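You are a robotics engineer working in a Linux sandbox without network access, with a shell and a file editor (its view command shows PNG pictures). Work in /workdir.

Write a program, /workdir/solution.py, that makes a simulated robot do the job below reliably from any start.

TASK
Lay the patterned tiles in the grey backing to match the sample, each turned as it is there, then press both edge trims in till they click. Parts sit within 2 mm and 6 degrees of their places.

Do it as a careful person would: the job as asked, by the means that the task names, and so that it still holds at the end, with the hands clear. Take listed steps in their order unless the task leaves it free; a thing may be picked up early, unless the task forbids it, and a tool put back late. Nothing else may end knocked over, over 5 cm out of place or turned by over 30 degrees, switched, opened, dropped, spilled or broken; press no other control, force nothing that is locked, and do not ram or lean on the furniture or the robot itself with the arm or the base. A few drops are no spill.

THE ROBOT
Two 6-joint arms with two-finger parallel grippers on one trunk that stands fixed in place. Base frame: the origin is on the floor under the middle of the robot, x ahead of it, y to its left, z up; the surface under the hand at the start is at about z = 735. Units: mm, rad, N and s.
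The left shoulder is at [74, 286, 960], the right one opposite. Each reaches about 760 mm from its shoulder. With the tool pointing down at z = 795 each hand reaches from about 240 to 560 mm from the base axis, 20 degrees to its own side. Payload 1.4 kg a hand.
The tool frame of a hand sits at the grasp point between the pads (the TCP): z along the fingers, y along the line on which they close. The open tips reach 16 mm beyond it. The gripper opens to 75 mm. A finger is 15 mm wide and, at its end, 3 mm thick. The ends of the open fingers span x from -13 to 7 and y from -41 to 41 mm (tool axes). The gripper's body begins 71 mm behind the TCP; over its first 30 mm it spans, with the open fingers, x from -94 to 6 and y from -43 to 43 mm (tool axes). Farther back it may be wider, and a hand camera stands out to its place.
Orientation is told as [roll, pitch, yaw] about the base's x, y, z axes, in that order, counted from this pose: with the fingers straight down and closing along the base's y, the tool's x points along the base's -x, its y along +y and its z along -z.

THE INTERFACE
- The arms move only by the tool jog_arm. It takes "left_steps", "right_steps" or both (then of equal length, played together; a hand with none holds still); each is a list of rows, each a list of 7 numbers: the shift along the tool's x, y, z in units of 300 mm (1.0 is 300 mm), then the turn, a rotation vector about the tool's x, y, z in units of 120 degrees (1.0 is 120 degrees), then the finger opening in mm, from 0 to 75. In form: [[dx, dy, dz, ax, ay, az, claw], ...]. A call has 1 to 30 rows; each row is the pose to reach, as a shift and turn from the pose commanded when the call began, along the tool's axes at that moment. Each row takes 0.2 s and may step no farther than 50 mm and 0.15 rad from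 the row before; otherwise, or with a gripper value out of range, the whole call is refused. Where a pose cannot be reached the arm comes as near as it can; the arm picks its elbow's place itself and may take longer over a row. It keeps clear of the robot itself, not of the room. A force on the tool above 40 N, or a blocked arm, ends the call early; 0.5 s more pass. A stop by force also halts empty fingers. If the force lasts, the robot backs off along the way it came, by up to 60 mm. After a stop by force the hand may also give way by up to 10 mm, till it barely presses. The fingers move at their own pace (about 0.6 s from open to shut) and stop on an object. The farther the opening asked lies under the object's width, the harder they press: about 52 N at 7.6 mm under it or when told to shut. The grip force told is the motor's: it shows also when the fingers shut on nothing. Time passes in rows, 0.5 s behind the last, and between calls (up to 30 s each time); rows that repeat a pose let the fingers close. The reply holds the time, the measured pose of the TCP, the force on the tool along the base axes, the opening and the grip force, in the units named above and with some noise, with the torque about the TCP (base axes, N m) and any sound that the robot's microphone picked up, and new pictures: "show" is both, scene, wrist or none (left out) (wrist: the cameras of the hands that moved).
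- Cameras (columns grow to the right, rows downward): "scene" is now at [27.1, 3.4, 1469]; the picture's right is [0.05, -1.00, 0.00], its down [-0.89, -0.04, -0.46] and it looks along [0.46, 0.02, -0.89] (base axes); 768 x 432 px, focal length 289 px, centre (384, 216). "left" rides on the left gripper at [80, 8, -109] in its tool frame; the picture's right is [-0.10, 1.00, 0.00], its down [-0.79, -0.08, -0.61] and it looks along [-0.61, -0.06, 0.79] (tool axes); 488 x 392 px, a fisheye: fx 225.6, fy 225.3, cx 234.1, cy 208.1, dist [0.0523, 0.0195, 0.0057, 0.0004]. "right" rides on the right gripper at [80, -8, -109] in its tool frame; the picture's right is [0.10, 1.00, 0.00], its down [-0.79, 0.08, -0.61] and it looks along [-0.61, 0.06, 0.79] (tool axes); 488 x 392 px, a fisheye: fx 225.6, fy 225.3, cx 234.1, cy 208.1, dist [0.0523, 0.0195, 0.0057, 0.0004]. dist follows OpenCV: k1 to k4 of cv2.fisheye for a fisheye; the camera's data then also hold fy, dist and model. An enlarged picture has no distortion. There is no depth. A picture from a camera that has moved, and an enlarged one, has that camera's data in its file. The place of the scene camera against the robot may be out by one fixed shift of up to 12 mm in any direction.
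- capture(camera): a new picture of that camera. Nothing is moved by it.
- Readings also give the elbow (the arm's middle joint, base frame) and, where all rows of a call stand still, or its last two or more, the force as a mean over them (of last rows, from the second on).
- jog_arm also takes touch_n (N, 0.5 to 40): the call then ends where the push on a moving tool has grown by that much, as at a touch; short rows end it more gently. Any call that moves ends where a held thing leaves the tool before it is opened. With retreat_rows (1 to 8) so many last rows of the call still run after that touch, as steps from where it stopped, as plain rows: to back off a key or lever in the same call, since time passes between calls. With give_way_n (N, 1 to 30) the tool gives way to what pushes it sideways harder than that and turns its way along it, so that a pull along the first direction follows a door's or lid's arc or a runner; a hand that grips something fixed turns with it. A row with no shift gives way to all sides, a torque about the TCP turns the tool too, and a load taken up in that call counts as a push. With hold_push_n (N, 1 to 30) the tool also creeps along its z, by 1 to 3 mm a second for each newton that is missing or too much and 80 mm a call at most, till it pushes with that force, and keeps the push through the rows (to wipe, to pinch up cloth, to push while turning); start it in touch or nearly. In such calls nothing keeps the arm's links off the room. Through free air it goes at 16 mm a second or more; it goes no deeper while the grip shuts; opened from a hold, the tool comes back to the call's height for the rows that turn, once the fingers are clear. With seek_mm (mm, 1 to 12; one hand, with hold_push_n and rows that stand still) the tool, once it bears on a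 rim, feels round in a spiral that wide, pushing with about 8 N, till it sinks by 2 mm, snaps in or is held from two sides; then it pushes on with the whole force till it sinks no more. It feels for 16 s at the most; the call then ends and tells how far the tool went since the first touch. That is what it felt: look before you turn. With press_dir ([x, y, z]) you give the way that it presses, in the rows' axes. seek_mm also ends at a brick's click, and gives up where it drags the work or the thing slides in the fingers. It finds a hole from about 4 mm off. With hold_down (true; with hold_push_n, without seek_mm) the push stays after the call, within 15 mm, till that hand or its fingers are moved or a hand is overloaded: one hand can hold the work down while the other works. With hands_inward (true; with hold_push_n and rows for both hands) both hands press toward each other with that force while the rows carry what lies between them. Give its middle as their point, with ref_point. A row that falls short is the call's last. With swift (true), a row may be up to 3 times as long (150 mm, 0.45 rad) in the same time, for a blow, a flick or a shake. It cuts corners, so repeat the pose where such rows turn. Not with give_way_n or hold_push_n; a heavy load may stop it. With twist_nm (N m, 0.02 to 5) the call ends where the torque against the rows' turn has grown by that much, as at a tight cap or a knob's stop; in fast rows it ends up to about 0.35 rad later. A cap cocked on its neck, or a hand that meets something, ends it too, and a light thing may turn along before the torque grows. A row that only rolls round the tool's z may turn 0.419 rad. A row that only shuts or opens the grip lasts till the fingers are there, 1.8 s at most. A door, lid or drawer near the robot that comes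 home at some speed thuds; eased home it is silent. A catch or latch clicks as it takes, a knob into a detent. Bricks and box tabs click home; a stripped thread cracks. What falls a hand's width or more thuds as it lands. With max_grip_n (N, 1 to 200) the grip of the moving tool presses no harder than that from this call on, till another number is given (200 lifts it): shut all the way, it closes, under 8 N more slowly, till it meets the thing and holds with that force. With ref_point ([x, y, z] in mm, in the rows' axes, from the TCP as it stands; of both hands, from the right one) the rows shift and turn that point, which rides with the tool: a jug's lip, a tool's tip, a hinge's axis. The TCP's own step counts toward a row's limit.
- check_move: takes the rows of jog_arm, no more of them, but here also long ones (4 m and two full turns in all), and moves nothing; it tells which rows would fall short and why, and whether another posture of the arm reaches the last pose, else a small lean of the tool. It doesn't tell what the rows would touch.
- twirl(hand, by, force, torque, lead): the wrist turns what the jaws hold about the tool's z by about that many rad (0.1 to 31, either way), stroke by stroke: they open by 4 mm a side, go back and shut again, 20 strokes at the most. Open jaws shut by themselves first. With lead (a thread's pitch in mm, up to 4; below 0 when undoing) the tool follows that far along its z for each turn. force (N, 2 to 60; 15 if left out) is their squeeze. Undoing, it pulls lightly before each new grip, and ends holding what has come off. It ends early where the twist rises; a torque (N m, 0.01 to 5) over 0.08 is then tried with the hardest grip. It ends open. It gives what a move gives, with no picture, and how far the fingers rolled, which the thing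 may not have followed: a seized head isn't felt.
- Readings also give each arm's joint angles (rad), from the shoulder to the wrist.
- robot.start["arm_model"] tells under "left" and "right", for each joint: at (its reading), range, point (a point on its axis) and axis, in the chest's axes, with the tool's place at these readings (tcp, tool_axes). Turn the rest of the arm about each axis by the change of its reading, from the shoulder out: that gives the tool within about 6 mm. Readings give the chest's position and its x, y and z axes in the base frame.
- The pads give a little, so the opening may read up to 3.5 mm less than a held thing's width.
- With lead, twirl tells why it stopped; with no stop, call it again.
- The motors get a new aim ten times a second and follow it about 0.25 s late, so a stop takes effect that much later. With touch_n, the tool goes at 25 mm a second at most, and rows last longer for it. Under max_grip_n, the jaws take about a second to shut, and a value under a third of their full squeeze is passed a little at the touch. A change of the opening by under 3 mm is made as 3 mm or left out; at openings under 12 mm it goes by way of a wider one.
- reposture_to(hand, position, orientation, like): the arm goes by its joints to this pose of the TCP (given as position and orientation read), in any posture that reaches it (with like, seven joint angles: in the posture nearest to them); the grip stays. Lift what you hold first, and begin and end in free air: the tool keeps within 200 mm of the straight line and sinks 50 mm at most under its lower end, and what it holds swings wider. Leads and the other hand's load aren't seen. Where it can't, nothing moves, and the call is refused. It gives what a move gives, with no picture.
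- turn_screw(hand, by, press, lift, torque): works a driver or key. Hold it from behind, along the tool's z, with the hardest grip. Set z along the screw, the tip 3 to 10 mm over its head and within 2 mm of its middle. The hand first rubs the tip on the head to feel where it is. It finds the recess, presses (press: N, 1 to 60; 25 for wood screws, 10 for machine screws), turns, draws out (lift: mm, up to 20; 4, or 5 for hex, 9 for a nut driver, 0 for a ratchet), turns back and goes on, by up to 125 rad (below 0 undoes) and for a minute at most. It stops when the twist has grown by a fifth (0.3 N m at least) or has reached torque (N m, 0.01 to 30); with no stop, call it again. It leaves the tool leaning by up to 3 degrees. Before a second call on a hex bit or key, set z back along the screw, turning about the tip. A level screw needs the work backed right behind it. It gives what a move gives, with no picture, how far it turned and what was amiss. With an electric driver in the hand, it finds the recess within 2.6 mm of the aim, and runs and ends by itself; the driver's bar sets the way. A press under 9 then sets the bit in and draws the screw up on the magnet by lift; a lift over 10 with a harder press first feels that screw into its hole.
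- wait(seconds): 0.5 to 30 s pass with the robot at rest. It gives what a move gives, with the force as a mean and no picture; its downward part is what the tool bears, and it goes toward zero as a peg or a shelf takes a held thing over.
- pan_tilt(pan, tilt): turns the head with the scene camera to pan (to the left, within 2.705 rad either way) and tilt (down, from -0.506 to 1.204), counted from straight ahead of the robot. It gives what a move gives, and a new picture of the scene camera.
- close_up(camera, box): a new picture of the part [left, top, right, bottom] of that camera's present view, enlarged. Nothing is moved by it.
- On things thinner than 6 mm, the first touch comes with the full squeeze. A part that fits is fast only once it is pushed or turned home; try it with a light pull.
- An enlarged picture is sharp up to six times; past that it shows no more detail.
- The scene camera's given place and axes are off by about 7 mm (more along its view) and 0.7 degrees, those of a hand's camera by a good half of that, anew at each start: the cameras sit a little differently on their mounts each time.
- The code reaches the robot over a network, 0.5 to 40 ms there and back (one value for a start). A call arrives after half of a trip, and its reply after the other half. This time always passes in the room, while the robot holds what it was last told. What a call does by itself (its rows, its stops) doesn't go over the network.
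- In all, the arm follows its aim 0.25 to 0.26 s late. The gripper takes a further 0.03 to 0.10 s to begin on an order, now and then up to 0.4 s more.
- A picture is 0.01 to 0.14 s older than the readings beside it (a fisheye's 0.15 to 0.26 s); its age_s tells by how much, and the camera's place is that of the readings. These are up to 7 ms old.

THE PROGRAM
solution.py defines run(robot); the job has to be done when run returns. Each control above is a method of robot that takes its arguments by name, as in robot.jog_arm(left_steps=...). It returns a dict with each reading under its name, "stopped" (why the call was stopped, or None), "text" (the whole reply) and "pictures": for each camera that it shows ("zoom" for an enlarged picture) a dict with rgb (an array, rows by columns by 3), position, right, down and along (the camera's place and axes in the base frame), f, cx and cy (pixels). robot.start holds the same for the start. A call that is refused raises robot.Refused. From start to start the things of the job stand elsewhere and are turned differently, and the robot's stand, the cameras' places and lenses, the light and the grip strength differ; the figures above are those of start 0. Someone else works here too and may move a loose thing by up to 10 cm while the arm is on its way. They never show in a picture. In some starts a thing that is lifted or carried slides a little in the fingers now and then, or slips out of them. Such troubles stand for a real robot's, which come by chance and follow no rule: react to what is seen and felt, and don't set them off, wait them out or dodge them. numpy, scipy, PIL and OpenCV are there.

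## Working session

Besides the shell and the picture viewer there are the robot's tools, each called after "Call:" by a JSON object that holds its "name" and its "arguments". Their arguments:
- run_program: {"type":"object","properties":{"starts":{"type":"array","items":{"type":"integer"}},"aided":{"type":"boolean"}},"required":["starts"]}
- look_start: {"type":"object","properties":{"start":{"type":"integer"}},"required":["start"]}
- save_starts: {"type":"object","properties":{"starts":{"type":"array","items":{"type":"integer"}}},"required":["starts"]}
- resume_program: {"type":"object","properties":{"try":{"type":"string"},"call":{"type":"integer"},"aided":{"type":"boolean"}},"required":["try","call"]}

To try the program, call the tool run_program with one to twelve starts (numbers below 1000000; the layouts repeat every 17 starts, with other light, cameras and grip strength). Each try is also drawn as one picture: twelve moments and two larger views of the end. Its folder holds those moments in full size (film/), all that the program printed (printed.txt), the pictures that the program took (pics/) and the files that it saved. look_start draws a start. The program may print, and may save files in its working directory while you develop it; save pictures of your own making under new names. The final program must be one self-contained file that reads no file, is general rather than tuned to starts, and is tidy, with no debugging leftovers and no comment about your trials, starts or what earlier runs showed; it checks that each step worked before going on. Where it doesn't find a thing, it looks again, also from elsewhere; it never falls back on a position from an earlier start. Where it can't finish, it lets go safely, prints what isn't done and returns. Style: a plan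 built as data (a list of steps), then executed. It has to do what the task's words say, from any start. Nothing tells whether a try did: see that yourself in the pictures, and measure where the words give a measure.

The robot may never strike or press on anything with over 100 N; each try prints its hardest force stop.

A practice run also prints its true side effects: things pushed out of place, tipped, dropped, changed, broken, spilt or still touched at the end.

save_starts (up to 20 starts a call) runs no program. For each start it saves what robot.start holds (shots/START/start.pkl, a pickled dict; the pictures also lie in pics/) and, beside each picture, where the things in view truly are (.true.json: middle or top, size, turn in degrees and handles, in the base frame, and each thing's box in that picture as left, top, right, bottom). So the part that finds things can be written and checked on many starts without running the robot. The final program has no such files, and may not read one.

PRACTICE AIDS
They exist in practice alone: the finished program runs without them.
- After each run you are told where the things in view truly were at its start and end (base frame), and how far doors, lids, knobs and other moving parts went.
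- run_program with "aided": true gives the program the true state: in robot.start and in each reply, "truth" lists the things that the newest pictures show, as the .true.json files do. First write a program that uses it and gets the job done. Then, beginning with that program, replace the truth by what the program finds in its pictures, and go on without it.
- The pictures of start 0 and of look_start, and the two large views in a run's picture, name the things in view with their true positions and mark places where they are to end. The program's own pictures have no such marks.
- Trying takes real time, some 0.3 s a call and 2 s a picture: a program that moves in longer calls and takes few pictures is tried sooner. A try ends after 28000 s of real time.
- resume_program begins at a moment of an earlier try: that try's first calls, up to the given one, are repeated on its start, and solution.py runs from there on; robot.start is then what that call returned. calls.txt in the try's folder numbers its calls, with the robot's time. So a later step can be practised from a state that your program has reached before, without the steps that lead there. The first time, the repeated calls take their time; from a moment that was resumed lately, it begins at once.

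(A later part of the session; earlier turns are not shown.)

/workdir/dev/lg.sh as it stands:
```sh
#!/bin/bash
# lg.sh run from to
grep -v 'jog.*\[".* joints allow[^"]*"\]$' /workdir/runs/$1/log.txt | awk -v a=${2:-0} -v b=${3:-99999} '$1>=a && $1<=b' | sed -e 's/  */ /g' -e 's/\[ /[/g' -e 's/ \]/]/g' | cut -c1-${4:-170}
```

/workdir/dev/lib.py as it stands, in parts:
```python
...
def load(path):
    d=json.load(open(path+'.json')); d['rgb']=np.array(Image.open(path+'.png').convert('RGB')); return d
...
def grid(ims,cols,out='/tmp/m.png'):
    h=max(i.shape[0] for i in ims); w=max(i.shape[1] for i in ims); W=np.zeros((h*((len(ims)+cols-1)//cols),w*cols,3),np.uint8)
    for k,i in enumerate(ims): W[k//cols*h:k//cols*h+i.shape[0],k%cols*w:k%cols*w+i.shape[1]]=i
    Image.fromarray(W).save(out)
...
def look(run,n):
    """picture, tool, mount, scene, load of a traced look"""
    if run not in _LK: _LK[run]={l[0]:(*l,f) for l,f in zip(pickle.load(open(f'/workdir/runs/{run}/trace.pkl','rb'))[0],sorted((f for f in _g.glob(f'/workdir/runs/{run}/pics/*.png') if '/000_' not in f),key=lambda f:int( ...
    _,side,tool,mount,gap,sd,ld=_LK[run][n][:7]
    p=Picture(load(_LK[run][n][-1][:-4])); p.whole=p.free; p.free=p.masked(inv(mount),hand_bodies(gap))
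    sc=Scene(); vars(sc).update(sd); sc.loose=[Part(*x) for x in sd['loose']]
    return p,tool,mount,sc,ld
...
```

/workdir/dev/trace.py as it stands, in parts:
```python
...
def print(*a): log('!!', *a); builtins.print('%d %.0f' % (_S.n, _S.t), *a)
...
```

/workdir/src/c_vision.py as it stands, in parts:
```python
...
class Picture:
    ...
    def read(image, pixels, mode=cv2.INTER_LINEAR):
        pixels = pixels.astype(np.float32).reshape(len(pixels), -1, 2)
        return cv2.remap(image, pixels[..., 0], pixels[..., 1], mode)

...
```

```bash
cd /workdir; sed -n 1,260p src/h_job.py
```

```text
# ---------------------------------------------------------------- looking about

CLEAR = 32.0
PARKED = (230.0, 420.0, 985.0)
KIT_HEIGHT = 765.0
EASEL = pose((280, 0, 73), turn(-Y * 50 * DEG))

# Where the left hand goes to look: x, y, z of its fingertips, yaw and pitch in degrees.  The right one mirrors it.
FIRST_VIEWS = [(335, 80, 975), (420, 140, 975, 0, -20), (400, -20, 975, 0, -20), (300, 260, 975, -40)]
SAMPLE_VIEWS = [(10, 20, 190, 0, -50), (70, 20, 170, 0, -60), (40, 80, 170, -15, -50), (-40, 40, 220, 0, -45)]
SURVEY_VIEWS = [(-40, 60, 135), (-60, 50, 115, 40), (-40, 150, 95, -80), (0, 215, 135), (120, 90, 135, -75, -15)]
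SEARCH_VIEWS = [(x, y, 135, yaw) for yaw in (-75, 0) for x in (-130, 10, 150) for y in (60, 290)]
CHECK_VIEWS = [(20, 20, 90), (0, 70, 80, -60), (-20, 40, 110, 30)]


def view(side, x, y, z, yaw=0, pitch=0):
    return hand(x, y * SIDES[side], z, yaw * SIDES[side] * DEG, pitch * DEG)


@dataclass
class Load:
    """What an arm carries: the part as it lay, its pose in the tool's frame, and the move that it is on."""
    arm: Arm
    part: Part
    in_hand: np.ndarray
    move: tuple

    @property
    def held(self):
        return -3.5 < self.arm.gap - 2 * self.part.half[0] < 3


class Lookout:
    """Takes the arms about, one at a time, and keeps the scene up to date with their cameras."""

    def __init__(self, robot):
        self.arms = {side: Arm(robot, side) for side in SIDES}
        self.scene = Scene()
        self.planner = Planner(self.arms, self.scene)
        self.out, self.load, self.lost = list(SIDES), None, None

    def travel(self, arm, goal, height=CLEAR, opening=None):
        """Rise, cross over all that is on the board, and come down at the goal."""
        rise, over = (raised(frame, max(0.0, height + TIP - frame[2, 3])) for frame in (arm.tool, goal))
        if rise[2, 3] > arm.tool[2, 3] + 3:
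            arm.move(arm.within_reach(rise), pace=12)
        arm.move(*([arm.within_reach(over)] if over[2, 3] > goal[2, 3] + 3 else []), goal, opening=opening)

    def park(self, side):
        arm = self.arms[side]
        self.travel(arm, arm.base @ view(side, *PARKED), 60, OPEN)
        self.out.remove(side)

    def use(self, side):
        """This arm, with the other one out of its way."""
        for other in set(self.out) - {side}:
            self.park(other)
        self.out = [side]
        return self.arms[side]

    def visit(self, side, frame):
        """Take a hand to a viewpoint, or as near to it as it reaches; None where it cannot go."""
        frame = self.arms[side].within_reach(frame)
        if self.arms[side].room(frame) < 0 or self.scene.near_sample(carry(frame, HAND_POINTS)):
            return None
        arm = self.use(side)
        self.travel(arm, frame, 60, OPEN)
        return arm

    def unhidden(self, arm, picture):
        """The picture's mask without the load and the loose parts on the backing."""
        parts = [part for part in self.scene.loose if self.scene.on_backing(part.frame, 30)]
        parts += [Part(self.load.part.kind, arm.tool @ self.load.in_hand)] if self.load else []
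        free = picture.free
        for part in parts:
            free = picture.masked(inv(arm.eye) @ part.frame, part.bodies, 3, free)
        return free

    def glimpse_backing(self, arm, picture, guess):
        """The backing's fit, if it is about at the guess."""
        fit = fit_backing(picture, inv(arm.eye) @ guess, self.scene.fitted(), self.unhidden(arm, picture))
        return fit if fit.support > 0.72 and fit.count > 100 else None

    def see_backing(self, arm, guess):
        fit = self.glimpse_backing(arm, arm.look(), guess)
        if fit is None:
            raise Trouble("the backing is not where it was")
        return arm.eye @ fit.frame

    def track_backing(self, arm, picture):
        """Where this arm finds the backing, wherever it has got to; the sighting also teaches the arm."""
        scene = self.scene
        fit = self.glimpse_backing(arm, picture, scene.kit)
        if fit is None:
            picture.free = self.unhidden(arm, picture)
            fit = search_backing(picture, inv(scene.kit) @ arm.eye, (-210, 210), (-290, 290),
                                 np.arange(-30, 31, 3) * DEG, scene.fitted())
        if fit is None:
            return None
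        seen = arm.eye @ fit.frame
        shift = untwist(inv(scene.kit) @ seen)
        if len(arm.sightings) > 3 and (norm(shift[:2]) > 15 or abs(shift[5]) > 3 * DEG):
            scene.kit = flat(*seen[:2, 3], 0, heading(seen))
        else:
            arm.learn(fit, scene.kit)
        return arm.eye @ fit.frame

    def find_backing(self, arm):
        kit = self.track_backing(arm, arm.look())
        if kit is None:
            raise Trouble("the backing is not to be seen from here")
        return kit

    def scan(self, arm):
        """Note the loose parts that this hand's camera shows."""
        scene, picture = self.scene, arm.look()
        kit = self.track_backing(arm, picture)
        eye = arm.eye if kit is None else scene.kit @ inv(kit) @ arm.eye
        missing, plane = scene.missing(), inv(eye)
        ranges = [np.clip(eye[axis, 3] + np.array([-330, 330]), -half, half) for axis, half in enumerate((290, 490))]
        free = picture.masked(plane @ scene.sample, SAMPLE_PIECES)
        if set(missing) - {"trim"}:
            for kind, frame in search_tiles(picture, plane, *ranges, free):
                if tilt(eye @ frame) < 20 * DEG and -32 < (eye @ frame)[2, 3] < 30 and norm(frame[:3, 3]) < 420:
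                    scene.note(Part(kind, eye @ frame))
        if "trim" in missing:
            free = picture.masked(plane @ scene.kit, [BACKING_BODY], 0, free)
            for frame in search_trims(picture, plane @ pose(Z * (BOARD_Z + TRIM_HEIGHT)), *ranges, free):
                scene.note(Part("trim", eye @ frame))

    def search(self):
        """Look for the parts that are missing: first where one was lost, then all over the board."""
        views = [(side, view(side, *place)) for side in SIDES for place in SEARCH_VIEWS]
        if self.lost is not None:
            side, (x, y) = self.lost
            views[:0] = [(side, view(side, x, y * SIDES[side], 120, yaw)) for yaw in (0, -75, 40)]
        for side, frame in views:
            if not self.scene.missing():
                break
            if arm := self.visit(side, frame):
                self.scan(arm)
        self.lost = None

    def miss(self, arm, part, why):
        """Strike a part that is not where it was thought to be."""
        self.scene.loose = [other for other in self.scene.loose if other is not part]
        self.lost = arm.side, part.frame[:2, 3]
        raise Trouble(why)

    def see_tile(self, arm, kind, guess, spread):
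        """A tile's pose from an enlarged picture; None if it is not within `spread` of the guess."""
        picture = arm.look_at(guess[:3, 3], 42 + spread)
        fit = refit_tile(picture, kind, inv(arm.eye) @ guess, spread)
        return arm.eye @ fit.frame if fit.support > 0.65 and shows(picture, kind, fit.frame, 0.25) else None

    def locate(self, side):
        """Find the fingers and the backing with one hand's camera."""
        arm = self.arms[side]
        for height, place in itertools.product((0, -40, 40), FIRST_VIEWS):
            if self.visit(side, arm.base @ view(side, *place)) and arm.find_fingers():
                eye = raised(inv(arm.base) @ arm.eye, -KIT_HEIGHT - height)
                if fit := search_backing(arm.look(), eye, (150, 750), (-400, 500), np.arange(-90, 90, 3) * DEG, []):
                    return arm.learn(fit, self.scene.kit)
        raise Trouble(f"the {side} camera does not find the backing")

    def read_sample(self, side):
        """Read each tile's colour and turn off the sample."""
        for place in SAMPLE_VIEWS:
            if arm := self.visit(side, self.scene.kit @ view(side, *place)):
                picture = arm.look()
                frame = search_sample(picture, inv(arm.eye) @ self.scene.kit @ EASEL)
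                faces = [] if frame is None else [read_face(picture, frame @ flat(x, y, 0)) for x, y in CELLS]
                if faces and min(score for _, _, score in faces) > 0.75:
                    self.scene.sample, self.scene.wanted = arm.eye @ frame, [face[:2] for face in faces]
                    return
        raise Trouble("the sample cannot be read")

    def survey(self, side):
        """Look at the backing and the parts from several sides, which also shows how the arm is out of true."""
        for place in SURVEY_VIEWS:
            if arm := self.visit(side, self.scene.kit @ view(side, *place)):
                self.scan(arm)
        if len(self.arms[side].sightings) < 4:
            raise Trouble(f"the {side} camera has seen too little of the backing")

    def find_parts(self):
        self.search()
        if missing := self.scene.missing():
            raise Trouble("not found: " + ", ".join(missing.elements()))


# ---------------------------------------------------------------- the work

TILE_CORNERS = lattice((TILE_HALF, 2 * TILE_HALF), (TILE_HALF, 2 * TILE_HALF), (0, 1))
FIRM_PUSH, HARDEST_PUSH = 27.0, 34.0

# A trim's way into its slot.  Given the tongue's near corner, `aim` tells where that corner goes next and how
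# much of the lean is left; given that corner, the tongue under the grip and the far corner, `done` tells when to go on.
Stage = namedtuple("Stage", "aim done rounds")
ENTRY = [
    Stage(lambda near: (-3.4 if near[2] < 1.5 else -2.0, 132.5, max(near[2] - 3.5, -4.5), 1.0),
          lambda near, held, far: near[0] < -1.6 and near[2] < -3, 6),
    Stage(lambda near: (-3.2, 136.8, -4.5, 0.5), lambda near, held, far: near[1] > 134.2, 4),
    Stage(lambda near: (-3.2, 135.8, -8.5, 0.0), lambda near, held, far: held[2] < -3.5 and far[2] < -2.5, 4),
]


def corner_misses(frame, goal):
    """How far the corners of a tile's top are from where they would be at the goal, along the goal's axes."""
    return carry(inv(goal) @ frame, TILE_CORNERS) - TILE_CORNERS


class Job(Lookout):
    """The steps that handle the parts."""

    def close_on(self, arm, part, move, in_hand, opening, squeeze):
        """Shut the fingers on a part and lift it."""
        arm.grip(opening, squeeze)
        load = Load(arm, part, in_hand, move)
        if not load.held:
            self.miss(arm, part, f"the fingers did not get hold of the {part.kind} part")
        self.scene.loose.remove(part)
        self.load = load
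        arm.move(arm.within_reach(raised(arm.tool, 35)), pace=7)

    def let_go(self, opening):
        arm, self.load = self.load.arm, None
        arm.grip(opening)

    def take_tile(self, move):
        tile, (side, grip) = move.tile, move.grip
        arm, frame = self.use(side), tile.frame
        if tilt(frame) < 6 * DEG:
            frame = flat(*frame[:3, 3], heading(frame))
        self.travel(arm, raised(frame @ grip, 28), opening=TILE_OPENING)
        for height, spread in ((28, 16), (10, 6), (0, 4), (0, 3), (0, 3), (0, 3)):
            if height < 28:
                arm.move(raised(frame @ grip, height), pace=7)
                arm.settle(raised(frame @ grip, height), 0.6 + height / 8)
            frame = self.see_tile(arm, tile.kind, frame, spread)
            if frame is None:
                self.miss(arm, tile, f"the {tile.kind} tile is not where it was")
            error = untwist(inv(frame @ grip) @ arm.tool)
            if norm(error[:2]) < 2 and abs(error[2]) < 0.8 and norm(error[3:]) < 1.5 * DEG:
                return self.close_on(arm, tile, move, inv(arm.tool) @ frame, 40, 25)
        raise Trouble(f"the fingers do not get round the {tile.kind} tile")

    def see_held_tile(self):
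        load, arm = self.load, self.load.arm
        frame = self.see_tile(arm, load.part.kind, arm.tool @ load.in_hand, 6)
        if frame is None:
            raise Trouble("the tile is not to be seen between the fingers")
        load.in_hand = inv(arm.tool) @ frame

    def put_tile(self, cell):
        """Hold the tile just over its cell, with the fingertips above its neighbours, and let it drop in."""
        load, arm, seat = self.load, self.load.arm, self.scene.seat(cell)
        self.travel(arm, raised(self.scene.kit @ seat, 22) @ inv(load.in_hand))
```

```bash
cd /workdir; sed -n 261,520p src/h_job.py; cat src/i_plan.py; cat dev/lib.py
```

```text
        self.see_held_tile()
        kit = self.find_backing(arm)
        if norm((kit @ seat - arm.tool @ load.in_hand)[:2, 3]) > 12:
            self.travel(arm, raised(kit @ seat, 22) @ inv(load.in_hand))
            kit = self.find_backing(arm)
        for attempt in range(7):
            depth = -finger_ends(inv(load.in_hand), arm.gap)[:, 2].min()
            goal = raised(seat, max(RIB_TOP + 0.8, depth + 1.5))
            if attempt == 0:
                arm.move(raised(kit @ goal, 1.5) @ inv(load.in_hand), pace=6)
            arm.settle(kit @ goal @ inv(load.in_hand), 0.45)
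            self.see_held_tile()
            kit = self.see_backing(arm, kit)
            misses = np.abs(corner_misses(arm.tool @ load.in_hand, kit @ goal))
            if misses[:, :2].max() < 0.75 + 0.08 * attempt and misses[:, 2].max() < 1.5:
                break
        else:
            raise Trouble("the tile does not come to rest over its cell")
        self.let_go(57)
        self.seat_tile(arm, cell, kit)

    def seat_tile(self, arm, cell, kit):
        """Check that a tile lies flat in its cell; if it rides on a rib, slide it in with the fingertips."""
        scene, seat, kind = self.scene, self.scene.seat(cell), self.scene.wanted[cell][0]
        for _ in range(4):
            arm.move(raised(arm.tool, max(0.0, 22 + TIP - arm.tool[2, 3])), pace=7)
            arm.grip(OPEN)
            scene.laid.add(cell)
            fit = self.glimpse_backing(arm, arm.look(), kit)
            scene.laid.remove(cell)
            kit = kit if fit is None else arm.eye @ fit.frame
            frame = self.see_tile(arm, kind, kit @ seat, 8)
            if frame is None:
                self.miss(arm, Part(kind, kit @ seat), f"the {kind} tile is not in its cell")
            misses = corner_misses(frame, kit @ seat)
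            if np.abs(misses[:, :2]).max() < 1.6 and np.ptp(misses[:, 2]) < 1.6 and misses[:, 2].mean() < 1.5:
                return scene.laid.add(cell)
            self.nudge(arm, frame, kit @ seat)
        self.miss(arm, Part(kind, frame), f"the {kind} tile does not go into its cell")

    def nudge(self, arm, frame, seat):
        """Press two fingertips lightly on a tile and draw it to its seat."""
        touch = pose(frame[:3, 3] - carry(arm.tool, (1.5, 0, TIP))) @ arm.tool
        arm.move(raised(touch, 6), pace=7, opening=24)
        arm.settle(raised(touch, 3), 0.8)
        arm.edge(raised(touch, -6), pace=3)
        goal = flat(*seat[:3, 3], heading(seat)) @ inv(flat(*frame[:3, 3], heading(frame))) @ arm.tool
        for _ in range(4):
            if norm((goal - arm.tool)[:2, 3]) > 0.5:
                arm.edge(raised(goal, arm.tool[2, 3] - goal[2, 3]), pace=2)
        arm.relax()

    def set_down(self, frame, opening):
        """Let go of the load just over this pose on the board."""
        load, arm = self.load, self.load.arm
        self.travel(arm, raised(frame, 22) @ inv(load.in_hand))
        kit = self.track_backing(arm, arm.look())
        goal = raised(frame if kit is None else kit @ inv(self.scene.kit) @ frame, 2.5) @ inv(load.in_hand)
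        arm.move(goal, pace=6)
        arm.settle(goal, 1.2)
        self.let_go(opening)
        self.scene.loose.append(Part(load.part.kind, frame))

    def lay_tile(self, cell):
        """Fill one cell of the backing as the sample shows it."""
        for _ in range(5):
            if cell in self.scene.laid:
                return
            if self.load is None:
                self.search()
                self.take_tile(self.planner.tile_move(cell))
            move = self.load.move
            if move.spot is None:
                self.put_tile(move.cell)
            else:
                self.set_down(move.spot, TILE_OPENING)
        raise Trouble("no tile gets to the cell")

    def check_tiles(self):
        """See that every cell shows what the sample shows, and lay anew what does not."""
        scene, doubtful = self.scene, set(range(len(CELLS)))
        for cell in sorted(doubtful - scene.laid):
            self.lay_tile(cell)
        for side, place in itertools.product(sorted(SIDES, key=lambda side: side not in self.out), CHECK_VIEWS):
            if doubtful and (arm := self.visit(side, scene.kit @ view(side, *place))):
                picture = arm.look()
                kit = self.track_backing(arm, picture)
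                for cell in list(doubtful) if kit is not None else ():
                    kind, seat = scene.wanted[cell][0], inv(arm.eye) @ kit @ scene.seat(cell)
                    fit = picture.fit(seat, TILE_FINE[kind], (3, 2, 1.2), belief((3, 3, 0.3), (0.005, 0.005, 0.1)))
                    if fit.support > 0.7 and shows(picture, kind, seat, 0.4) and np.abs(corner_misses(fit.frame, seat)).max() < 2:
                        doubtful.remove(cell)
        for cell in doubtful:
            side, grip = self.planner.touch(scene.kit @ scene.seat(cell))
            arm = self.use(side)
            self.travel(arm, raised(scene.kit @ scene.seat(cell) @ grip, 25), opening=OPEN)
            kit = self.find_backing(arm)
            scene.laid.remove(cell)
            self.seat_tile(arm, cell, kit)

    def take_trim(self, move):
        trim, (side, grip), scene = move.trim, move.grip, self.scene
        arm, place = self.use(side), spun(trim.frame, move.flip)
        self.travel(arm, arm.within_reach(raised(place @ grip, 45)), opening=OPEN)
        for height, spread in ((14, (14, 24)), (0, (4, 5))):
            picture = arm.look()
            kit = self.track_backing(arm, picture)
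            board = np.eye(4) if kit is None else kit @ inv(scene.kit)
            fit = fit_trim(picture, inv(arm.eye) @ board @ place, spread, STANDING_TRIM)
            if fit.support < 0.55:
                self.miss(arm, trim, "the trim is not where it was")
            frame = arm.eye @ fit.frame
            place = flat(*(inv(board) @ frame)[:2, 3], place[2, 3], heading(inv(board) @ frame))
            arm.move(raised(board @ place @ grip, height), pace=8, opening=TRIM_OPENING)
            arm.settle(raised(board @ place @ grip, height), 0.7 + height / 15)
        for either in self.arms.values():
            either.clicks = 0
        self.close_on(arm, trim, move, inv(move.square), 0, 200)
        self.see_held_trim()

    def see_held_trim(self):
        """Measure how far along its length the trim is held."""
        load, arm = self.load, self.load.arm
        fit = fit_trim(arm.look(), inv(arm.mount) @ load.in_hand, (1, 10), HELD_TRIM)
        if fit.support > 0.5:
            load.in_hand = arm.mount @ fit.frame

    def tongue(self, groove):
        """The held trim's lower edge in a slot's frame: at its near end, under the grip and at its far end."""
        load, sense = self.load, away(groove)
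        stations = (TRIM_HALF[1], inv(load.in_hand)[1, 3], -TRIM_HALF[1])
        edge = [(-TONGUE_HALF * sense, y, -TRIM_HEIGHT) for y in stations]
        return carry(inv(groove) @ load.arm.tool @ load.in_hand, edge) * (sense, 1, 1)

    def level_trim(self, slot):
        """Press the trim on the backing's flat rim, so that it is known again how it lies in the fingers."""
        load, arm = self.load, self.load.arm
        sense = away(arm.tool @ load.in_hand)
        rim = spun(flat(np.sign(SLOTS[slot]) * (SLOT_X + 10.5), 0, TRIM_HEIGHT), 1 - sense)
        self.travel(arm, raised(self.scene.kit @ rim, 20) @ inv(load.in_hand), CLEAR + 20)
        kit = self.find_backing(arm)
        arm.move(raised(kit @ rim, 10) @ inv(load.in_hand), pace=6)
        arm.settle(raised(kit @ rim, 10) @ inv(load.in_hand), 1.0)
        for _ in range(9):
            if arm.lead[2] > -9:
                arm.edge(raised(kit @ rim, (inv(kit) @ arm.tool @ load.in_hand)[2, 3] - TRIM_HEIGHT - 4) @ inv(load.in_hand))
        kit = self.see_backing(arm, kit)
        lying = inv(kit) @ arm.tool @ load.in_hand
        load.in_hand = inv(arm.tool) @ kit @ flat(*lying[:2, 3], TRIM_HEIGHT, heading(lying))
        arm.relax()

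    def enter_slot(self, slot):
        """Dip one corner of the tongue into the slot, slide it to the slot's end, and lower the rest."""
        load, arm, scene = self.load, self.load.arm, self.scene
        sense = away(arm.tool @ load.in_hand)

        def tool(kit, *corner):
            return entering(scene.groove(kit, slot, sense), *corner) @ inv(load.in_hand)

        self.travel(arm, tool(scene.kit, -1.5, 132, 18), CLEAR + 20)
        kit = self.find_backing(arm)
        for _ in range(4):
            arm.move(tool(kit, -1.5, 132, 4), pace=6)
            arm.settle(tool(kit, -1.5, 132, 4), 1.0)
            kit = self.see_backing(arm, kit)
            points = self.tongue(scene.groove(kit, slot, sense))
            if np.all(np.abs(points[0] - (-1.5, 132, 4)) < (1.2, 1.5, 2.0)):
                break
        for stage in ENTRY:
            for _ in range(stage.rounds):
                arm.edge(tool(kit, *stage.aim(points[0])), pace=3)
                kit = self.see_backing(arm, kit)
                points = self.tongue(scene.groove(kit, slot, sense))
                if stage.done(*points) or norm(arm.lead) > 14:
                    break
        if not ENTRY[-1].done(*points):
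            raise Trouble("the trim did not go into its slot")
        self.push(arm, arm.tool, FIRM_PUSH)
        if not arm.clicks and self.tongue(scene.groove(self.see_backing(arm, kit), slot, sense))[1, 2] > -5.3:
            raise Trouble("the trim is only part way in its slot")

    def push(self, arm, touch, limit):
        """Press down from a light touch, some newtons more at a time, till there is a click or the limit is reached."""
        clicks, depth = arm.clicks, max(10.0, -arm.lead[2] + 3)
        while arm.clicks == clicks and arm.force[2] < limit and depth < 125:
            arm.bear(raised(touch, -depth))
            if arm.tool[2, 3] < touch[2, 3] - 10:
                raise Trouble("the fingers slid off the trim")
            depth += np.clip(4 * depth / max(arm.force[2], 1), 3, 12)
        arm.relax()

    def insert_trim(self, slot):
        """Stand a trim in one of the backing's slots."""
        if self.load is None:
            self.search()
            self.take_trim(self.planner.trim_move(slot))
        elif not self.load.arm.clicks:
            self.level_trim(slot)
        arm = self.load.arm
        if not arm.clicks:
            self.enter_slot(slot)
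        self.let_go(15)
        self.scene.slotted.add(slot)
        arm.move(raised(arm.tool, 25), pace=8)

    def press_trim(self, slot):
        """Press the middle of a trim down with the shut fingertips; it has to have clicked by then."""
        scene, top = self.scene, flat(SLOTS[slot], 0, TRIM_RESTING)
        side, grip = self.planner.touch(scene.kit @ top, (0, 20), self.out[0])
        arm = self.use(side)
        self.travel(arm, raised(scene.kit @ top @ grip, 14), opening=0)
        kit = self.find_backing(arm)
        arm.move(raised(kit @ top @ grip, 4), pace=5)
        arm.settle(raised(kit @ top @ grip, 3), 0.7)
        touch = self.see_backing(arm, kit) @ top @ grip
        arm.settle(raised(touch, 1), 0.7)
        self.push(arm, touch, FIRM_PUSH if self.clicked else HARDEST_PUSH)
        arm.move(raised(arm.tool, 20), pace=8)
        if not self.clicked:
            raise Trouble("the trim did not click")

    @property
    def clicked(self):
        """Whether a click has been heard since the last trim was taken."""
        return any(arm.clicks for arm in self.arms.values())

    def recover(self):
        """Ease off, see whether the load is still there, and get clear of the board."""
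        for arm in (self.arms[side] for side in self.out):
            arm.relax()
            if self.load and not self.load.held:
                self.lost, self.load = (arm.side, arm.tool[:2, 3]), None
            if self.load and self.load.part.kind == "trim" and arm.clicks:
                continue
            if self.load is None:
                arm.grip(min(OPEN, max(arm.opening, arm.gap + 8 * (arm.gap > arm.opening + 2))))
            arm.move(arm.within_reach(raised(arm.tool, max(5.0, 50 + TIP - arm.tool[2, 3]))), pace=8)

    def withdraw(self):
        """Set down on the board what is still in a hand, and take the hands away."""
        if load := self.load:
            yaw = heading(load.arm.tool @ load.in_hand)
            height = BOARD_Z + (TRIM_HEIGHT if load.part.kind == "trim" else TILE_THICK)
            spots = [flat(*spot[:2, 3], height, yaw) for spot in self.scene.free_spots() or self.scene.spots]
            self.set_down(max(spots, key=lambda spot: load.arm.room(spot @ inv(load.in_hand))), load.arm.gap + 12)
        for side in list(self.out):
            self.park(side)


# ---------------------------------------------------------------- the plan

Step = namedtuple("Step", "title action arguments tries")

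PLAN = [
    Step("find the backing with the left camera", Job.locate, ("left",), 2),
    Step("read the sample", Job.read_sample, ("left",), 2),
    Step("survey the left side", Job.survey, ("left",), 3),
    Step("find the backing with the right camera", Job.locate, ("right",), 2),
    Step("survey the right side", Job.survey, ("right",), 3),
    Step("find all parts", Job.find_parts, (), 3),
    *(Step(f"lay the tile in row {row + 1}, column {column + 1}", Job.lay_tile, (5 * row + column,), 8)
      for column in range(5) for row in range(2)),
    Step("check the tiles", Job.check_tiles, (), 6),
    Step("stand the near trim in its slot", Job.insert_trim, (0,), 8),
    Step("press the near trim home", Job.press_trim, (0,), 5),
    Step("stand the far trim in its slot", Job.insert_trim, (1,), 8),
    Step("press the far trim home", Job.press_trim, (1,), 5),
    Step("check the finished panel", Job.check_tiles, (), 3),
]
WITHDRAW = Step("take the hands away", Job.withdraw, (), 4)


def perform(job, step, refused):
    """Try a step till it works; whether it did."""
    job.planner.tried.clear()
    for attempt in range(step.tries):
        try:
            if attempt:
                job.recover()
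            step.action(job, *step.arguments)
            return True
        except (Trouble, refused) as trouble:
            print(f"{step.title}: {trouble}")
    return False


def run(robot):
    job, undone = Job(robot), list(PLAN)
    while undone and perform(job, undone[0], robot.Refused):
        undone.pop(0)
    if undone:
        perform(job, Step("get clear", Job.recover, (), 2), robot.Refused)
    if not perform(job, WITHDRAW, robot.Refused):
        undone.append(WITHDRAW)
    print("Not done: " + "; ".join(step.title for step in undone) if undone else "The tiles are laid and both trims have clicked home.")
import glob as _g, pickle, json, time, sys
from PIL import Image
for _f in sorted(_g.glob('/workdir/src/*.py')): exec(compile(open(_f).read(),_f,'exec'))
np.set_printoptions(precision=2,suppress=True,linewidth=200)
def load(path):
    d=json.load(open(path+'.json')); d['rgb']=np.array(Image.open(path+'.png').convert('RGB')); return d
def truth(s):
    T={}
    for c in ['scene','left','right']:
        for t in json.load(open(f'/workdir/shots/{s}/pics/000_{c}.true.json'))['things']: T[(t['name'],tuple(t['centre']))]=t
    return list(T.values())
def draw(pic,items,scale=2,mask=None):
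    im=np.clip(pic.rgb,0,255).astype(np.uint8).copy()
    if mask is not None: im[mask==0]=im[mask==0]//2+np.array([0,0,90],np.uint8)
    im=cv2.resize(im,None,fx=scale,fy=scale,interpolation=cv2.INTER_CUBIC)
    for T,P,c in items:
        for u in pic.project(carry(T,P)): cv2.circle(im,tuple(np.round(((u+.5)*scale-.5)*8).astype(int).tolist()),8,c,-1,cv2.LINE_AA,3)
    return im
def grid(ims,cols,out='/tmp/m.png'):
    h=max(i.shape[0] for i in ims); w=max(i.shape[1] for i in ims); W=np.zeros((h*((len(ims)+cols-1)//cols),w*cols,3),np.uint8)
    for k,i in enumerate(ims): W[k//cols*h:k//cols*h+i.shape[0],k%cols*w:k%cols*w+i.shape[1]]=i
    Image.fromarray(W).save(out)
def plot(series,w=300,h=240,title=''):
    im=np.full((h,w,3),255,np.uint8); xs=np.concatenate([np.array(x,float) for x,y in series]); ys=np.concatenate([np.array(y,float) for x,y in series])
    fx=lambda x:10+(w-20)*(np.array(x)-xs.min())/(np.ptp(xs)+1e-9); fy=lambda y:h-10-(h-30)*(np.array(y)-ys.min())/(np.ptp(ys)+1e-9)
    for k,(x,y) in enumerate(series):
        c=[(200,0,0),(0,0,200),(0,150,0),(150,100,0)][k%4]; P=np.c_[fx(x),fy(y)].astype(np.int32); cv2.polylines(im,[P],False,c,1,cv2.LINE_AA)
        for p in P: cv2.circle(im,tuple(p.tolist()),2,c,-1)
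    cv2.putText(im,'%s x%.0f..%.0f y%.1f..%.1f'%(title,xs.min(),xs.max(),ys.min(),ys.max()),(4,14),0,.42,(0,0,0),1,cv2.LINE_AA); return im
_LK={}
def look(run,n):
    """picture, tool, mount, scene, load of a traced look"""
    if run not in _LK: _LK[run]={l[0]:(*l,f) for l,f in zip(pickle.load(open(f'/workdir/runs/{run}/trace.pkl','rb'))[0],sorted((f for f in _g.glob(f'/workdir/runs/{run}/pics/*.png') if '/000_' not in f),key=lambda f:int(f.split('/')[-1].split('_')[0])))}
    _,side,tool,mount,gap,sd,ld=_LK[run][n][:7]
    p=Picture(load(_LK[run][n][-1][:-4])); p.whole=p.free; p.free=p.masked(inv(mount),hand_bodies(gap))
    sc=Scene(); vars(sc).update(sd); sc.loose=[Part(*x) for x in sd['loose']]
    return p,tool,mount,sc,ld
U=np.repeat([1,DEG],3)
```

```bash
cd /workdir; for s in 17 18 19 20 21 22 23 24 25 26 27 28; do echo == $s; cat runs/014_start$s/printed.txt | cut -c1-160 | head -40; done
```

```text
== 17
445 551 stand the far trim in its slot: the right arm stopped: stopped in row 7 (right hand): the held thing left the tool; the commanded pose is now the measur
488 603 stand the far trim in its slot: the trim did not go into its slot
551 686 press the far trim home: the fingers slid off the trim
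579 734 The tiles are laid and both trims have clicked home.
== 18
267 348 lay the tile in row 1, column 4: the tile is not to be seen between the fingers
374 478 stand the near trim in its slot: the left arm stopped: out of reach
382 495 stand the near trim in its slot: the right arm stopped: out of reach
388 501 stand the near trim in its slot: the right arm stopped: out of reach
396 519 stand the near trim in its slot: the left arm stopped: out of reach
402 525 stand the near trim in its slot: the left arm stopped: out of reach
410 542 stand the near trim in its slot: the right arm stopped: out of reach
416 549 stand the near trim in its slot: the right arm stopped: out of reach
424 566 stand the near trim in its slot: the left arm stopped: out of reach
429 577 Not done: stand the near trim in its slot; press the near trim home; stand the far trim in its slot; press the far trim home; check the finished panel
== 19
393 501 stand the near trim in its slot: the trim is not where it was
405 526 stand the near trim in its slot: the trim is not where it was
481 636 stand the far trim in its slot: the left arm stopped: stopped in row 8 (left hand): the held thing left the tool; the commanded pose is now the measured
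527 692 stand the far trim in its slot: the trim did not go into its slot
560 727 stand the far trim in its slot: the trim did not go into its slot
599 766 stand the far trim in its slot: the trim did not go into its slot
633 801 stand the far trim in its slot: the trim did not go into its slot
666 836 stand the far trim in its slot: the trim did not go into its slot
702 873 stand the far trim in its slot: the trim did not go into its slot
740 911 stand the far trim in its slot: the trim did not go into its slot
749 924 take the hands away: something holds the left hand back
758 936 take the hands away: something holds the left hand back
772 958 Not done: stand the far trim in its slot; press the far trim home; check the finished panel
== 20
510 610 stand the far trim in its slot: the trim did not go into its slot
573 700 The tiles are laid and both trims have clicked home.
== 21
271 364 lay the tile in row 1, column 4: the tile is not to be seen between the fingers
293 381 lay the tile in row 1, column 4: the tile is not to be seen between the fingers
332 409 lay the tile in row 1, column 4: the tile does not come to rest over its cell
419 488 lay the tile in row 1, column 4: the yellow tile does not go into its cell
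453 528 lay the tile in row 1, column 4: something holds the left hand back
464 538 lay the tile in row 1, column 4: something holds the left hand back
485 557 lay the tile in row 1, column 4: something holds the left hand back
500 571 lay the tile in row 1, column 4: something holds the left hand back
508 587 Not done: lay the tile in row 1, column 4; lay the tile in row 2, column 4; lay the tile in row 1, column 5; lay the tile in row 2, column 5; check the 
== 22
164 219 lay the tile in row 2, column 1: the yellow tile does not go into its cell
412 502 lay the tile in row 2, column 3: the green tile does not go into its cell
438 543 lay the tile in row 2, column 3: something holds the left hand back
452 559 lay the tile in row 2, column 3: something holds the left hand back
466 575 lay the tile in row 2, column 3: something holds the left hand back
477 592 lay the tile in row 2, column 3: something holds the left hand back
490 610 lay the tile in row 2, column 3: something holds the left hand back
502 624 lay the tile in row 2, column 3: something holds the left hand back
518 653 lay the tile in row 2, column 3: something holds the right hand back
524 667 Not done: lay the tile in row 2, column 3; lay the tile in row 1, column 4; lay the tile in row 2, column 4; lay the tile in row 1, column 5; lay the ti
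== 23
186 231 lay the tile in row 1, column 2: the yellow tile does not go into its cell
317 389 lay the tile in row 1, column 3: the tile is not to be seen between the fingers
321 393 lay the tile in row 1, column 3: the tile is not to be seen between the fingers
325 397 lay the tile in row 1, column 3: the tile is not to be seen between the fingers
329 401 lay the tile in row 1, column 3: the tile is not to be seen between the fingers
333 405 lay the tile in row 1, column 3: the tile is not to be seen between the fingers
337 409 lay the tile in row 1, column 3: the tile is not to be seen between the fingers
341 413 lay the tile in row 1, column 3: the tile is not to be seen between the fingers
345 417 lay the tile in row 1, column 3: the tile is not to be seen between the fingers
353 435 Not done: lay the tile in row 1, column 3; lay the tile in row 2, column 3; lay the tile in row 1, column 4; lay the tile in row 2, column 4; lay the ti
== 24
131 184 lay the tile in row 2, column 1: the tile does not come to rest over its cell
174 213 lay the tile in row 2, column 1: the tile does not come to rest over its cell
263 293 lay the tile in row 2, column 1: the yellow tile does not go into its cell
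715 845 The tiles are laid and both trims have clicked home.
== 25
123 171 lay the tile in row 1, column 1: the blue tile does not go into its cell
593 719 The tiles are laid and both trims have clicked home.
== 26
457 583 The tiles are laid and both trims have clicked home.
== 27
270 352 lay the tile in row 2, column 4: the left arm stopped: out of reach
482 602 The tiles are laid and both trims have clicked home.
== 28
440 566 stand the far trim in its slot: the trim did not go into its slot
501 646 The tiles are laid and both trims have clicked home.
```

```bash
cd /workdir; dev/lg.sh 014_start22 100 200; echo ......; dev/lg.sh 014_start22 320 440
```

```text
 103 160 tile 0.89 y0 0.69 [0.1 0.1 -0.3 0.2 0. 0.2] F [1.1 -0.5 -0.4]
 104 160 kit 0.91 n374 [-0.2 0.6 0.3 0. 0. -0.] 
 104 160 miss [0.9 1. 0.1 0.5 0. 0.2] xy 1.03
 107 162 tile 0.86 y0 0.69 [-0.7 -0.5 1.6 -0.8 0. -0.3] F [-2.1 -0.4 1.5]
 108 162 kit 0.89 n370 [-0.3 0.3 0. -0. 0. 0.1] 
 108 162 miss [-0.4 -0.4 2. -0.7 0.2 -0.4] xy 0.59
 111 164 tile 0.80 y0 0.68 [0.2 0.1 -0.4 0.3 -0.1 0.] F [1.8 0.5 -0.3]
 112 164 kit 0.90 n371 [0.3 0.1 -0. -0.1 -0.1 -0.] 
 112 164 miss [-0.1 -0.3 -0.3 -0.1 0. 0.1] xy 0.39
 114 166 let go
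 117 169 kit 0.84 n392 [-0.2 -0.8 -0.2 0.1 0.3 -0.1] 
 118 169 tile 0.91 y0 0.70 [4.8 3.6 3.8 -0.3 -0.1 0.6] F [1.2 0.7 0.]
 118 169 miss [4.8 3.6 3.8 -0.3 -0.1 0.6] xy 5.04
 126 179 NUDGED
 129 182 kit 0.83 n394 [1. -0.4 0.4 0.1 -0. -0.1] 
 130 182 tile 0.99 y0 0.77 [3.4 3.3 3.8 -0.4 -0.1 0.4] F [-0.7 -0.4 -0.1]
 130 182 miss [3.4 3.3 3.8 -0.4 -0.1 0.4] xy 3.62
 137 191 TRUTH yellow patterned tile [494. -84. 773.] -89.0 2
 139 194 NUDGED
 142 196 kit 0.84 n398 [-1. 1.2 -0.3 -0.1 -0.1 0.1] 
 143 196 tile 0.95 y0 0.74 [1.8 2.9 3.8 -0.9 0.1 0.5] F [1.8 0.4 0.3]
 143 196 miss [1.8 2.9 3.8 -0.9 0.1 0.5] xy 3.16
 152 207 NUDGED
 155 209 kit 0.85 n404 [1. -1. 0.3 0.1 0. -0.1] 
 156 209 tile 0.98 y0 0.68 [0.4 2.6 1.9 3.5 0. -1.2] F [0.3 0.4 0.2]
 156 209 miss [0.4 2.6 1.9 3.5 0. -1.2] xy 3.15
 164 219 NUDGED
 164 219 !! lay the tile in row 2, column 1: the yellow tile does not go into its cell
 164 219 recover
 170 230 kit 0.85 n878 [-1.6 0.4 -0.5 0. -0. 0.1] 
 170 230 scan right [-12. -129. 136.] missing {} loose 11
 170 230 take yellow [28. -109. 11.] right pitch 10 cell 5 False
 172 234 tile 1.00 y0 0.99 [-1.6 0.7 -1.5 -1.6 0.4 -0.1] F [1.5 -0.3 0.7]
 175 237 tile 1.00 y0 0.98 [0.3 0.6 0.4 0. 0. -0.2] F [-5.7 -3.1 0.7]
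 180 241 tile 1.00 y0 0.97 [1.2 -0.1 -0.4 0.1 -0. -0.] F [-0.8 -0.1 -0.1]
 180 241 close
 181 243 TRUTH yellow patterned tile [494. -82. 771.] -89.0 5
 182 245 held gap 49.0 F [-0.2 0. -0.8]
 184 247 tile 0.92 y0 0.94 [-0.3 -1.1 0.6 -0.1 -0.2 1.4] F [-1.2 -0.2 0.2]
 185 247 kit 0.91 n716 [0.3 -0.6 0.1 0.1 -0.2 -0.1] 
 190 251 tile 0.92 y0 0.95 [-0. 0.1 -0.1 0. -0. -0.] F [-0.4 0.3 -0.2]
 191 251 kit 0.86 n620 [-0.4 0.6 -0. -0. -0.1 0.1] 
 191 251 miss [0.1 0.3 0.1 -0.2 0.1 0.] xy 0.29
 192 252 TRUTH yellow patterned tile [491. -84. 771.] -90.0 0
 193 254 let go
 196 257 kit 0.88 n719 [0.3 -0.4 -0.2 -0. 0. -0.] 
 197 257 tile 1.00 y0 0.98 [0.2 0.4 0.1 0.2 -0.1 -0.] F [-1.5 -0.5 -1.3]
 197 257 miss [0.2 0.4 0.1 0.2 -0.1 -0.] xy 0.40
 197 257 STEP lay the tile in row 1, column 2
 197 257 take yellow [63. -314. 1.] right pitch 0 cell 1 False
 200 264 tile 1.00 y0 0.97 [3.3 1.4 -3.1 -0.1 -0.5 -0.3] F [0.8 0.4 0.8]
......
 320 411 held gap 49.0 F [0.9 -0.3 -0.8]
 323 417 tile 0.88 g0 0.72 [3.9 -1. 2.4 1.1 -0.9 -1.3] F [0.8 -1.1 -0.1]
 324 417 kit 0.92 n449 [0.2 1.8 0.1 0.2 -0.2 0.1] 
 331 424 tile 0.93 g0 0.72 [-1. -0. -0.6 -0.4 0.2 0.5] F [-2.4 -0.6 -0.4]
 332 424 kit 0.88 n419 [0.8 -1.2 -0.1 -0. -0. -0.2] 
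 332 424 miss [-2.2 -0.8 -0.1 -0.6 0.3 0.8] xy 2.62
 339 430 tile 0.91 g0 0.70 [0.7 -0. 0.4 0.2 -0.2 -0.4] F [-1.8 -1.3 0.1]
 340 430 kit 0.89 n430 [-0. 0.2 -0.1 0. -0. -0.] 
 340 430 miss [0.4 1.9 1.9 0.4 -0.1 -0.4] xy 2.13
 346 434 tile 0.89 g0 0.70 [0.7 0.1 0.4 0.3 -0.1 -0.2] F [-3.3 -2.1 -1.1]
 347 434 kit 0.87 n422 [-0.4 0.3 0. -0. 0.1 0.] 
 347 434 miss [1.1 -0.2 0.9 0.3 0. -0.3] xy 1.27
 354 441 tile 0.88 g0 0.71 [0.2 0. 0.1 0. -0. -0.] F [2. -0.1 -0.3]
 355 441 kit 0.88 n418 [-0.3 0.2 0.3 0. -0.1 0.] 
 355 441 miss [0.5 0.1 -2. -0. -0.1 -0.1] xy 0.50
 360 444 tile 0.91 g0 0.71 [-0.7 -0.1 -0.4 -0.2 0.1 0.2] F [-0.8 -0.4 -0.9]
 361 444 kit 0.88 n417 [0.3 -0. -0.2 0. 0. -0.] 
 361 444 miss [-0.5 -0.8 0.3 -0.3 0.1 0.2] xy 0.86
 362 446 TRUTH green patterned tile [491. 29. 771.] -88.0 5
 362 446 let go
 365 449 kit 0.83 n509 [0.1 -0.1 0. 0.1 0. -0.1] 
 366 449 tile 0.81 g0 0.90 [-3.4 -1. 2.1 0.1 4.7 1.9] F [1. 1.5 -0.3]
 366 449 miss [-3.4 -1. 2.1 0.1 4.7 1.9] xy 4.34
 375 461 NUDGED
 378 463 kit 0.82 n520 [1. -1.2 0.1 -0.1 -0.1 -0.1] 
 379 463 tile 0.80 g0 0.86 [-3.7 -0.6 2. -0.1 4.7 1.8] F [1.5 1.3 -0.6]
 379 463 miss [-3.7 -0.6 2. -0.1 4.7 1.8] xy 4.62
 387 474 NUDGED
 390 477 kit 0.84 n544 [0. 0.1 -0.1 0. 0.1 -0.1] 
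 391 477 tile 0.84 g0 0.87 [-3.9 -0.3 1.9 -0.2 4.8 1.4] F [-1. -0.8 0.2]
 391 477 miss [-3.9 -0.3 1.9 -0.2 4.8 1.4] xy 4.62
 400 489 NUDGED
 403 491 kit 0.81 n514 [-0.6 0.6 0.2 0.1 0. 0.1] 
 404 491 tile 0.84 g0 0.72 [-4.1 -0.3 1.7 -0.1 5. 1.] F [1.3 1.3 0.]
 404 491 miss [-4.1 -0.3 1.7 -0.1 5. 1.] xy 4.63
 412 502 NUDGED
 412 502 !! lay the tile in row 2, column 3: the green tile does not go into its cell
 412 502 recover
 418 512 kit 0.77 n597 [-1.1 1. 0.1 0.1 -0.1 0.1] 
 418 512 scan right [-52. -54. 138.] missing {} loose 7
 418 512 take green [30. 4. 6.] left pitch 20 cell 7 False
 421 527 tile 0.84 g0 0.99 [2.6 -1.7 4.1 -0. 4.8 0.9] F [-2.4 1.5 -1.2]
 423 529 tile 0.84 g0 0.99 [-0.4 0.2 0.2 0. 0.1 0.1] F [-2.3 2. -0.7]
 431 536 tile 0.84 g0 0.97 [-0.3 -0.2 -0.4 0. -0.1 0.1] F [1. -1.2 5.3]
 435 540 jog left F [-1.7 1.6 7.8] gap 62.9 []
 436 541 jog left F [-2.2 1.4 7.2] gap 62.9 []
 437 542 jog left F [0.1 0.1 7.8] gap 62.9 []
 438 543 jog left F [-2.6 1.1 8.3] gap 62.9 []
 438 543 !! lay the tile in row 2, column 3: something holds the left hand back
 438 543 recover
```

```bash
cd /workdir; cat > /tmp/a.py <<'E'
exec(open('dev/lib.py').read())
import sys
run=sys.argv[1]; a,b=int(sys.argv[2]),int(sys.argv[3])
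looks,states,jogs,refits=pickle.load(open(f'runs/{run}/trace.pkl','rb'))
for j in jogs:
    if a<=j[0]<=b: print(j)
E
cp /tmp/a.py dev/jogs.py; python3 dev/jogs.py 014_start22 92 130; dev/lg.sh 014_start22 70 103;  sed -n 108,122p runs/014_start22/calls.txt | cut -c1-300
```

```text
(92, 'right', 2, [496.7, -92.3, 789.7], array([ 1.1, -0.2,  0.4]), 49.0)
(95, 'right', 2, [495.5, -91.6, 789.6], array([-1.2,  0.3, -0.8]), 49.0)
(96, 'right', 2, [494.3, -89.5, 789.6], array([ 1.1, -0.4,  0.4]), 49.0)
(97, 'right', 2, [495.5, -90.4, 789.2], array([-1.3,  0.1, -0.2]), 49.0)
(100, 'right', 3, [495.4, -89.3, 789.3], array([ 0.5, -0.2, -0.6]), 49.0)
(101, 'right', 2, [496.1, -90.6, 789.2], array([ 0.1,  0.4, -0.1]), 49.0)
(102, 'right', 2, [495.9, -90.4, 789.2], array([ 1.1, -0.5, -0.4]), 49.0)
(105, 'right', 2, [495.2, -89.5, 790.2], array([-1.7, -1.4,  0.2]), 49.0)
(106, 'right', 2, [494.9, -89.4, 789.2], array([-2.1, -0.4,  1.5]), 49.0)
(109, 'right', 2, [494.7, -88.9, 789.5], array([1.7, 0.7, 0.3]), 49.0)
(110, 'right', 2, [495.1, -89.4, 789.4], array([ 1.8,  0.5, -0.3]), 49.0)
(113, 'right', 2, [495.1, -90.2, 789.1], array([-0.2,  0.4,  1.9]), 49.0)
(114, 'right', 4, [495.0, -90.4, 788.3], array([1.1, 0.2, 1. ]), 57.0)
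(115, 'right', 5, [495.9, -90.1, 799.3], array([ 0.9,  0. , -0.5]), 57.0)
(116, 'right', 4, [494.6, -90.3, 798.4], array([1.2, 0.7, 0. ]), 75.0)
(119, 'right', 3, [494.9, -91.6, 797.2], array([-1.7, -0.5,  0. ]), 23.9)
(120, 'right', 2, [494.0, -90.5, 793.1], array([-2.1, -0.8,  0.5]), 23.9)
(121, 'right', 5, [495.9, -91.0, 791.1], array([1.9, 0. , 5.7]), 23.9)
(122, 'right', 5, [495.2, -89.0, 791.8], array([ 1. , -0.4,  2.3]), 23.9)
(123, 'right', 4, [492.7, -83.2, 791.4], array([-0.9,  0.2,  0.7]), 23.9)
(124, 'right', 4, [493.3, -85.2, 791.4], array([-0.5, -0.2,  1. ]), 23.9)
(125, 'right', 3, [493.2, -85.4, 791.4], array([-2.2,  0.2,  3. ]), 23.9)
(126, 'right', 3, [493.3, -85.0, 791.9], array([0.1, 0.5, 0.4]), 23.9)
(127, 'right', 4, [492.9, -85.9, 800.0], array([ 0.5,  0.8, -0.5]), 23.9)
(128, 'right', 4, [493.1, -86.1, 800.9], array([-0.7, -0.4, -0.1]), 75.0)
 72 128 tile 0.92 y0 0.87 [-0.1 0.3 1. -0.3 0.1 -0.1] F [-3.6 -1.3 -0.4]
 76 132 tile 0.83 y0 0.89 [0.5 0.3 -0.6 -0.1 -0.3 -0.] F [1. 0.9 0.1]
 76 132 close
 78 135 held gap 49.0 F [-0.4 -0.2 -0.1]
 82 146 tile 0.88 y0 0.72 [-0.1 -1. 0.1 2.1 -0.3 0.4] F [0.1 0.6 -0.4]
 83 146 kit 0.88 n389 [-0.7 2.7 -0.8 -0.3 -0.3 -0.1] 
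 89 151 tile 0.78 y0 0.66 [-7.8 -4.5 18.3 -1.2 -1.7 -0.9] F [1.9 -0.1 -0.7]
 90 151 kit 0.91 n377 [0.2 -0.7 0.5 0. -0.2 -0.] 
 90 151 miss [-8.1 -4.4 17.6 -1.2 -1.6 -0.9] xy 8.54
 93 154 tile 0.90 y0 0.72 [3.2 2.3 -8.3 -0.4 0.7 0.1] F [1.1 -0.2 0.4]
 94 154 kit 0.90 n373 [1. -1.3 -0.2 0.1 0.1 -0.2] 
 94 154 miss [2. 1.5 -8. 0. 0.7 0.3] xy 2.11
 98 157 tile 0.83 y0 0.71 [-0.4 -0.3 1.1 -1.2 -0.3 -0.5] F [-1.3 0.1 -0.2]
 99 157 kit 0.90 n371 [-0.3 0.5 -0.5 -0.1 -0.1 0.1] 
 99 157 miss [0.3 0.2 1.5 -1.2 -0.2 -0.7] xy 0.58
 103 160 tile 0.89 y0 0.69 [0.1 0.1 -0.3 0.2 0. 0.2] F [1.1 -0.5 -0.4]
108 162.0 s capture
109 163.0 s jog_arm
110 163.9 s jog_arm
111 163.9 s close_up
112 164.0 s capture
113 165.0 s jog_arm
114 166.3 s jog_arm
115 167.8 s jog_arm
116 169.2 s jog_arm
117 169.2 s capture
118 169.3 s close_up
119 170.5 s jog_arm
120 171.4 s jog_arm
121 173.0 s jog_arm
122 174.5 s jog_arm
```

```bash
cd /workdir; cat > dev/show.py <<'E'
exec(open('dev/lib.py').read())
run=sys.argv[1]; ims=[]
for n in sys.argv[3:]:
    p,tool,mount,sc,ld=look(run,int(n)); im=np.clip(p.rgb,0,255).astype(np.uint8); s=520/im.shape[1]; im=cv2.resize(im,None,fx=s,fy=s,interpolation=cv2.INTER_AREA if s<1 else cv2.INTER_CUBIC); cv2.putText(im,n,(5,20),0,.7,(255,0,0),2); ims.append(im)
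grid(ims,int(sys.argv[2]))
E
python3 dev/show.py 014_start22 3 111 112 117 118 360 366
```

```text
(no output)
```

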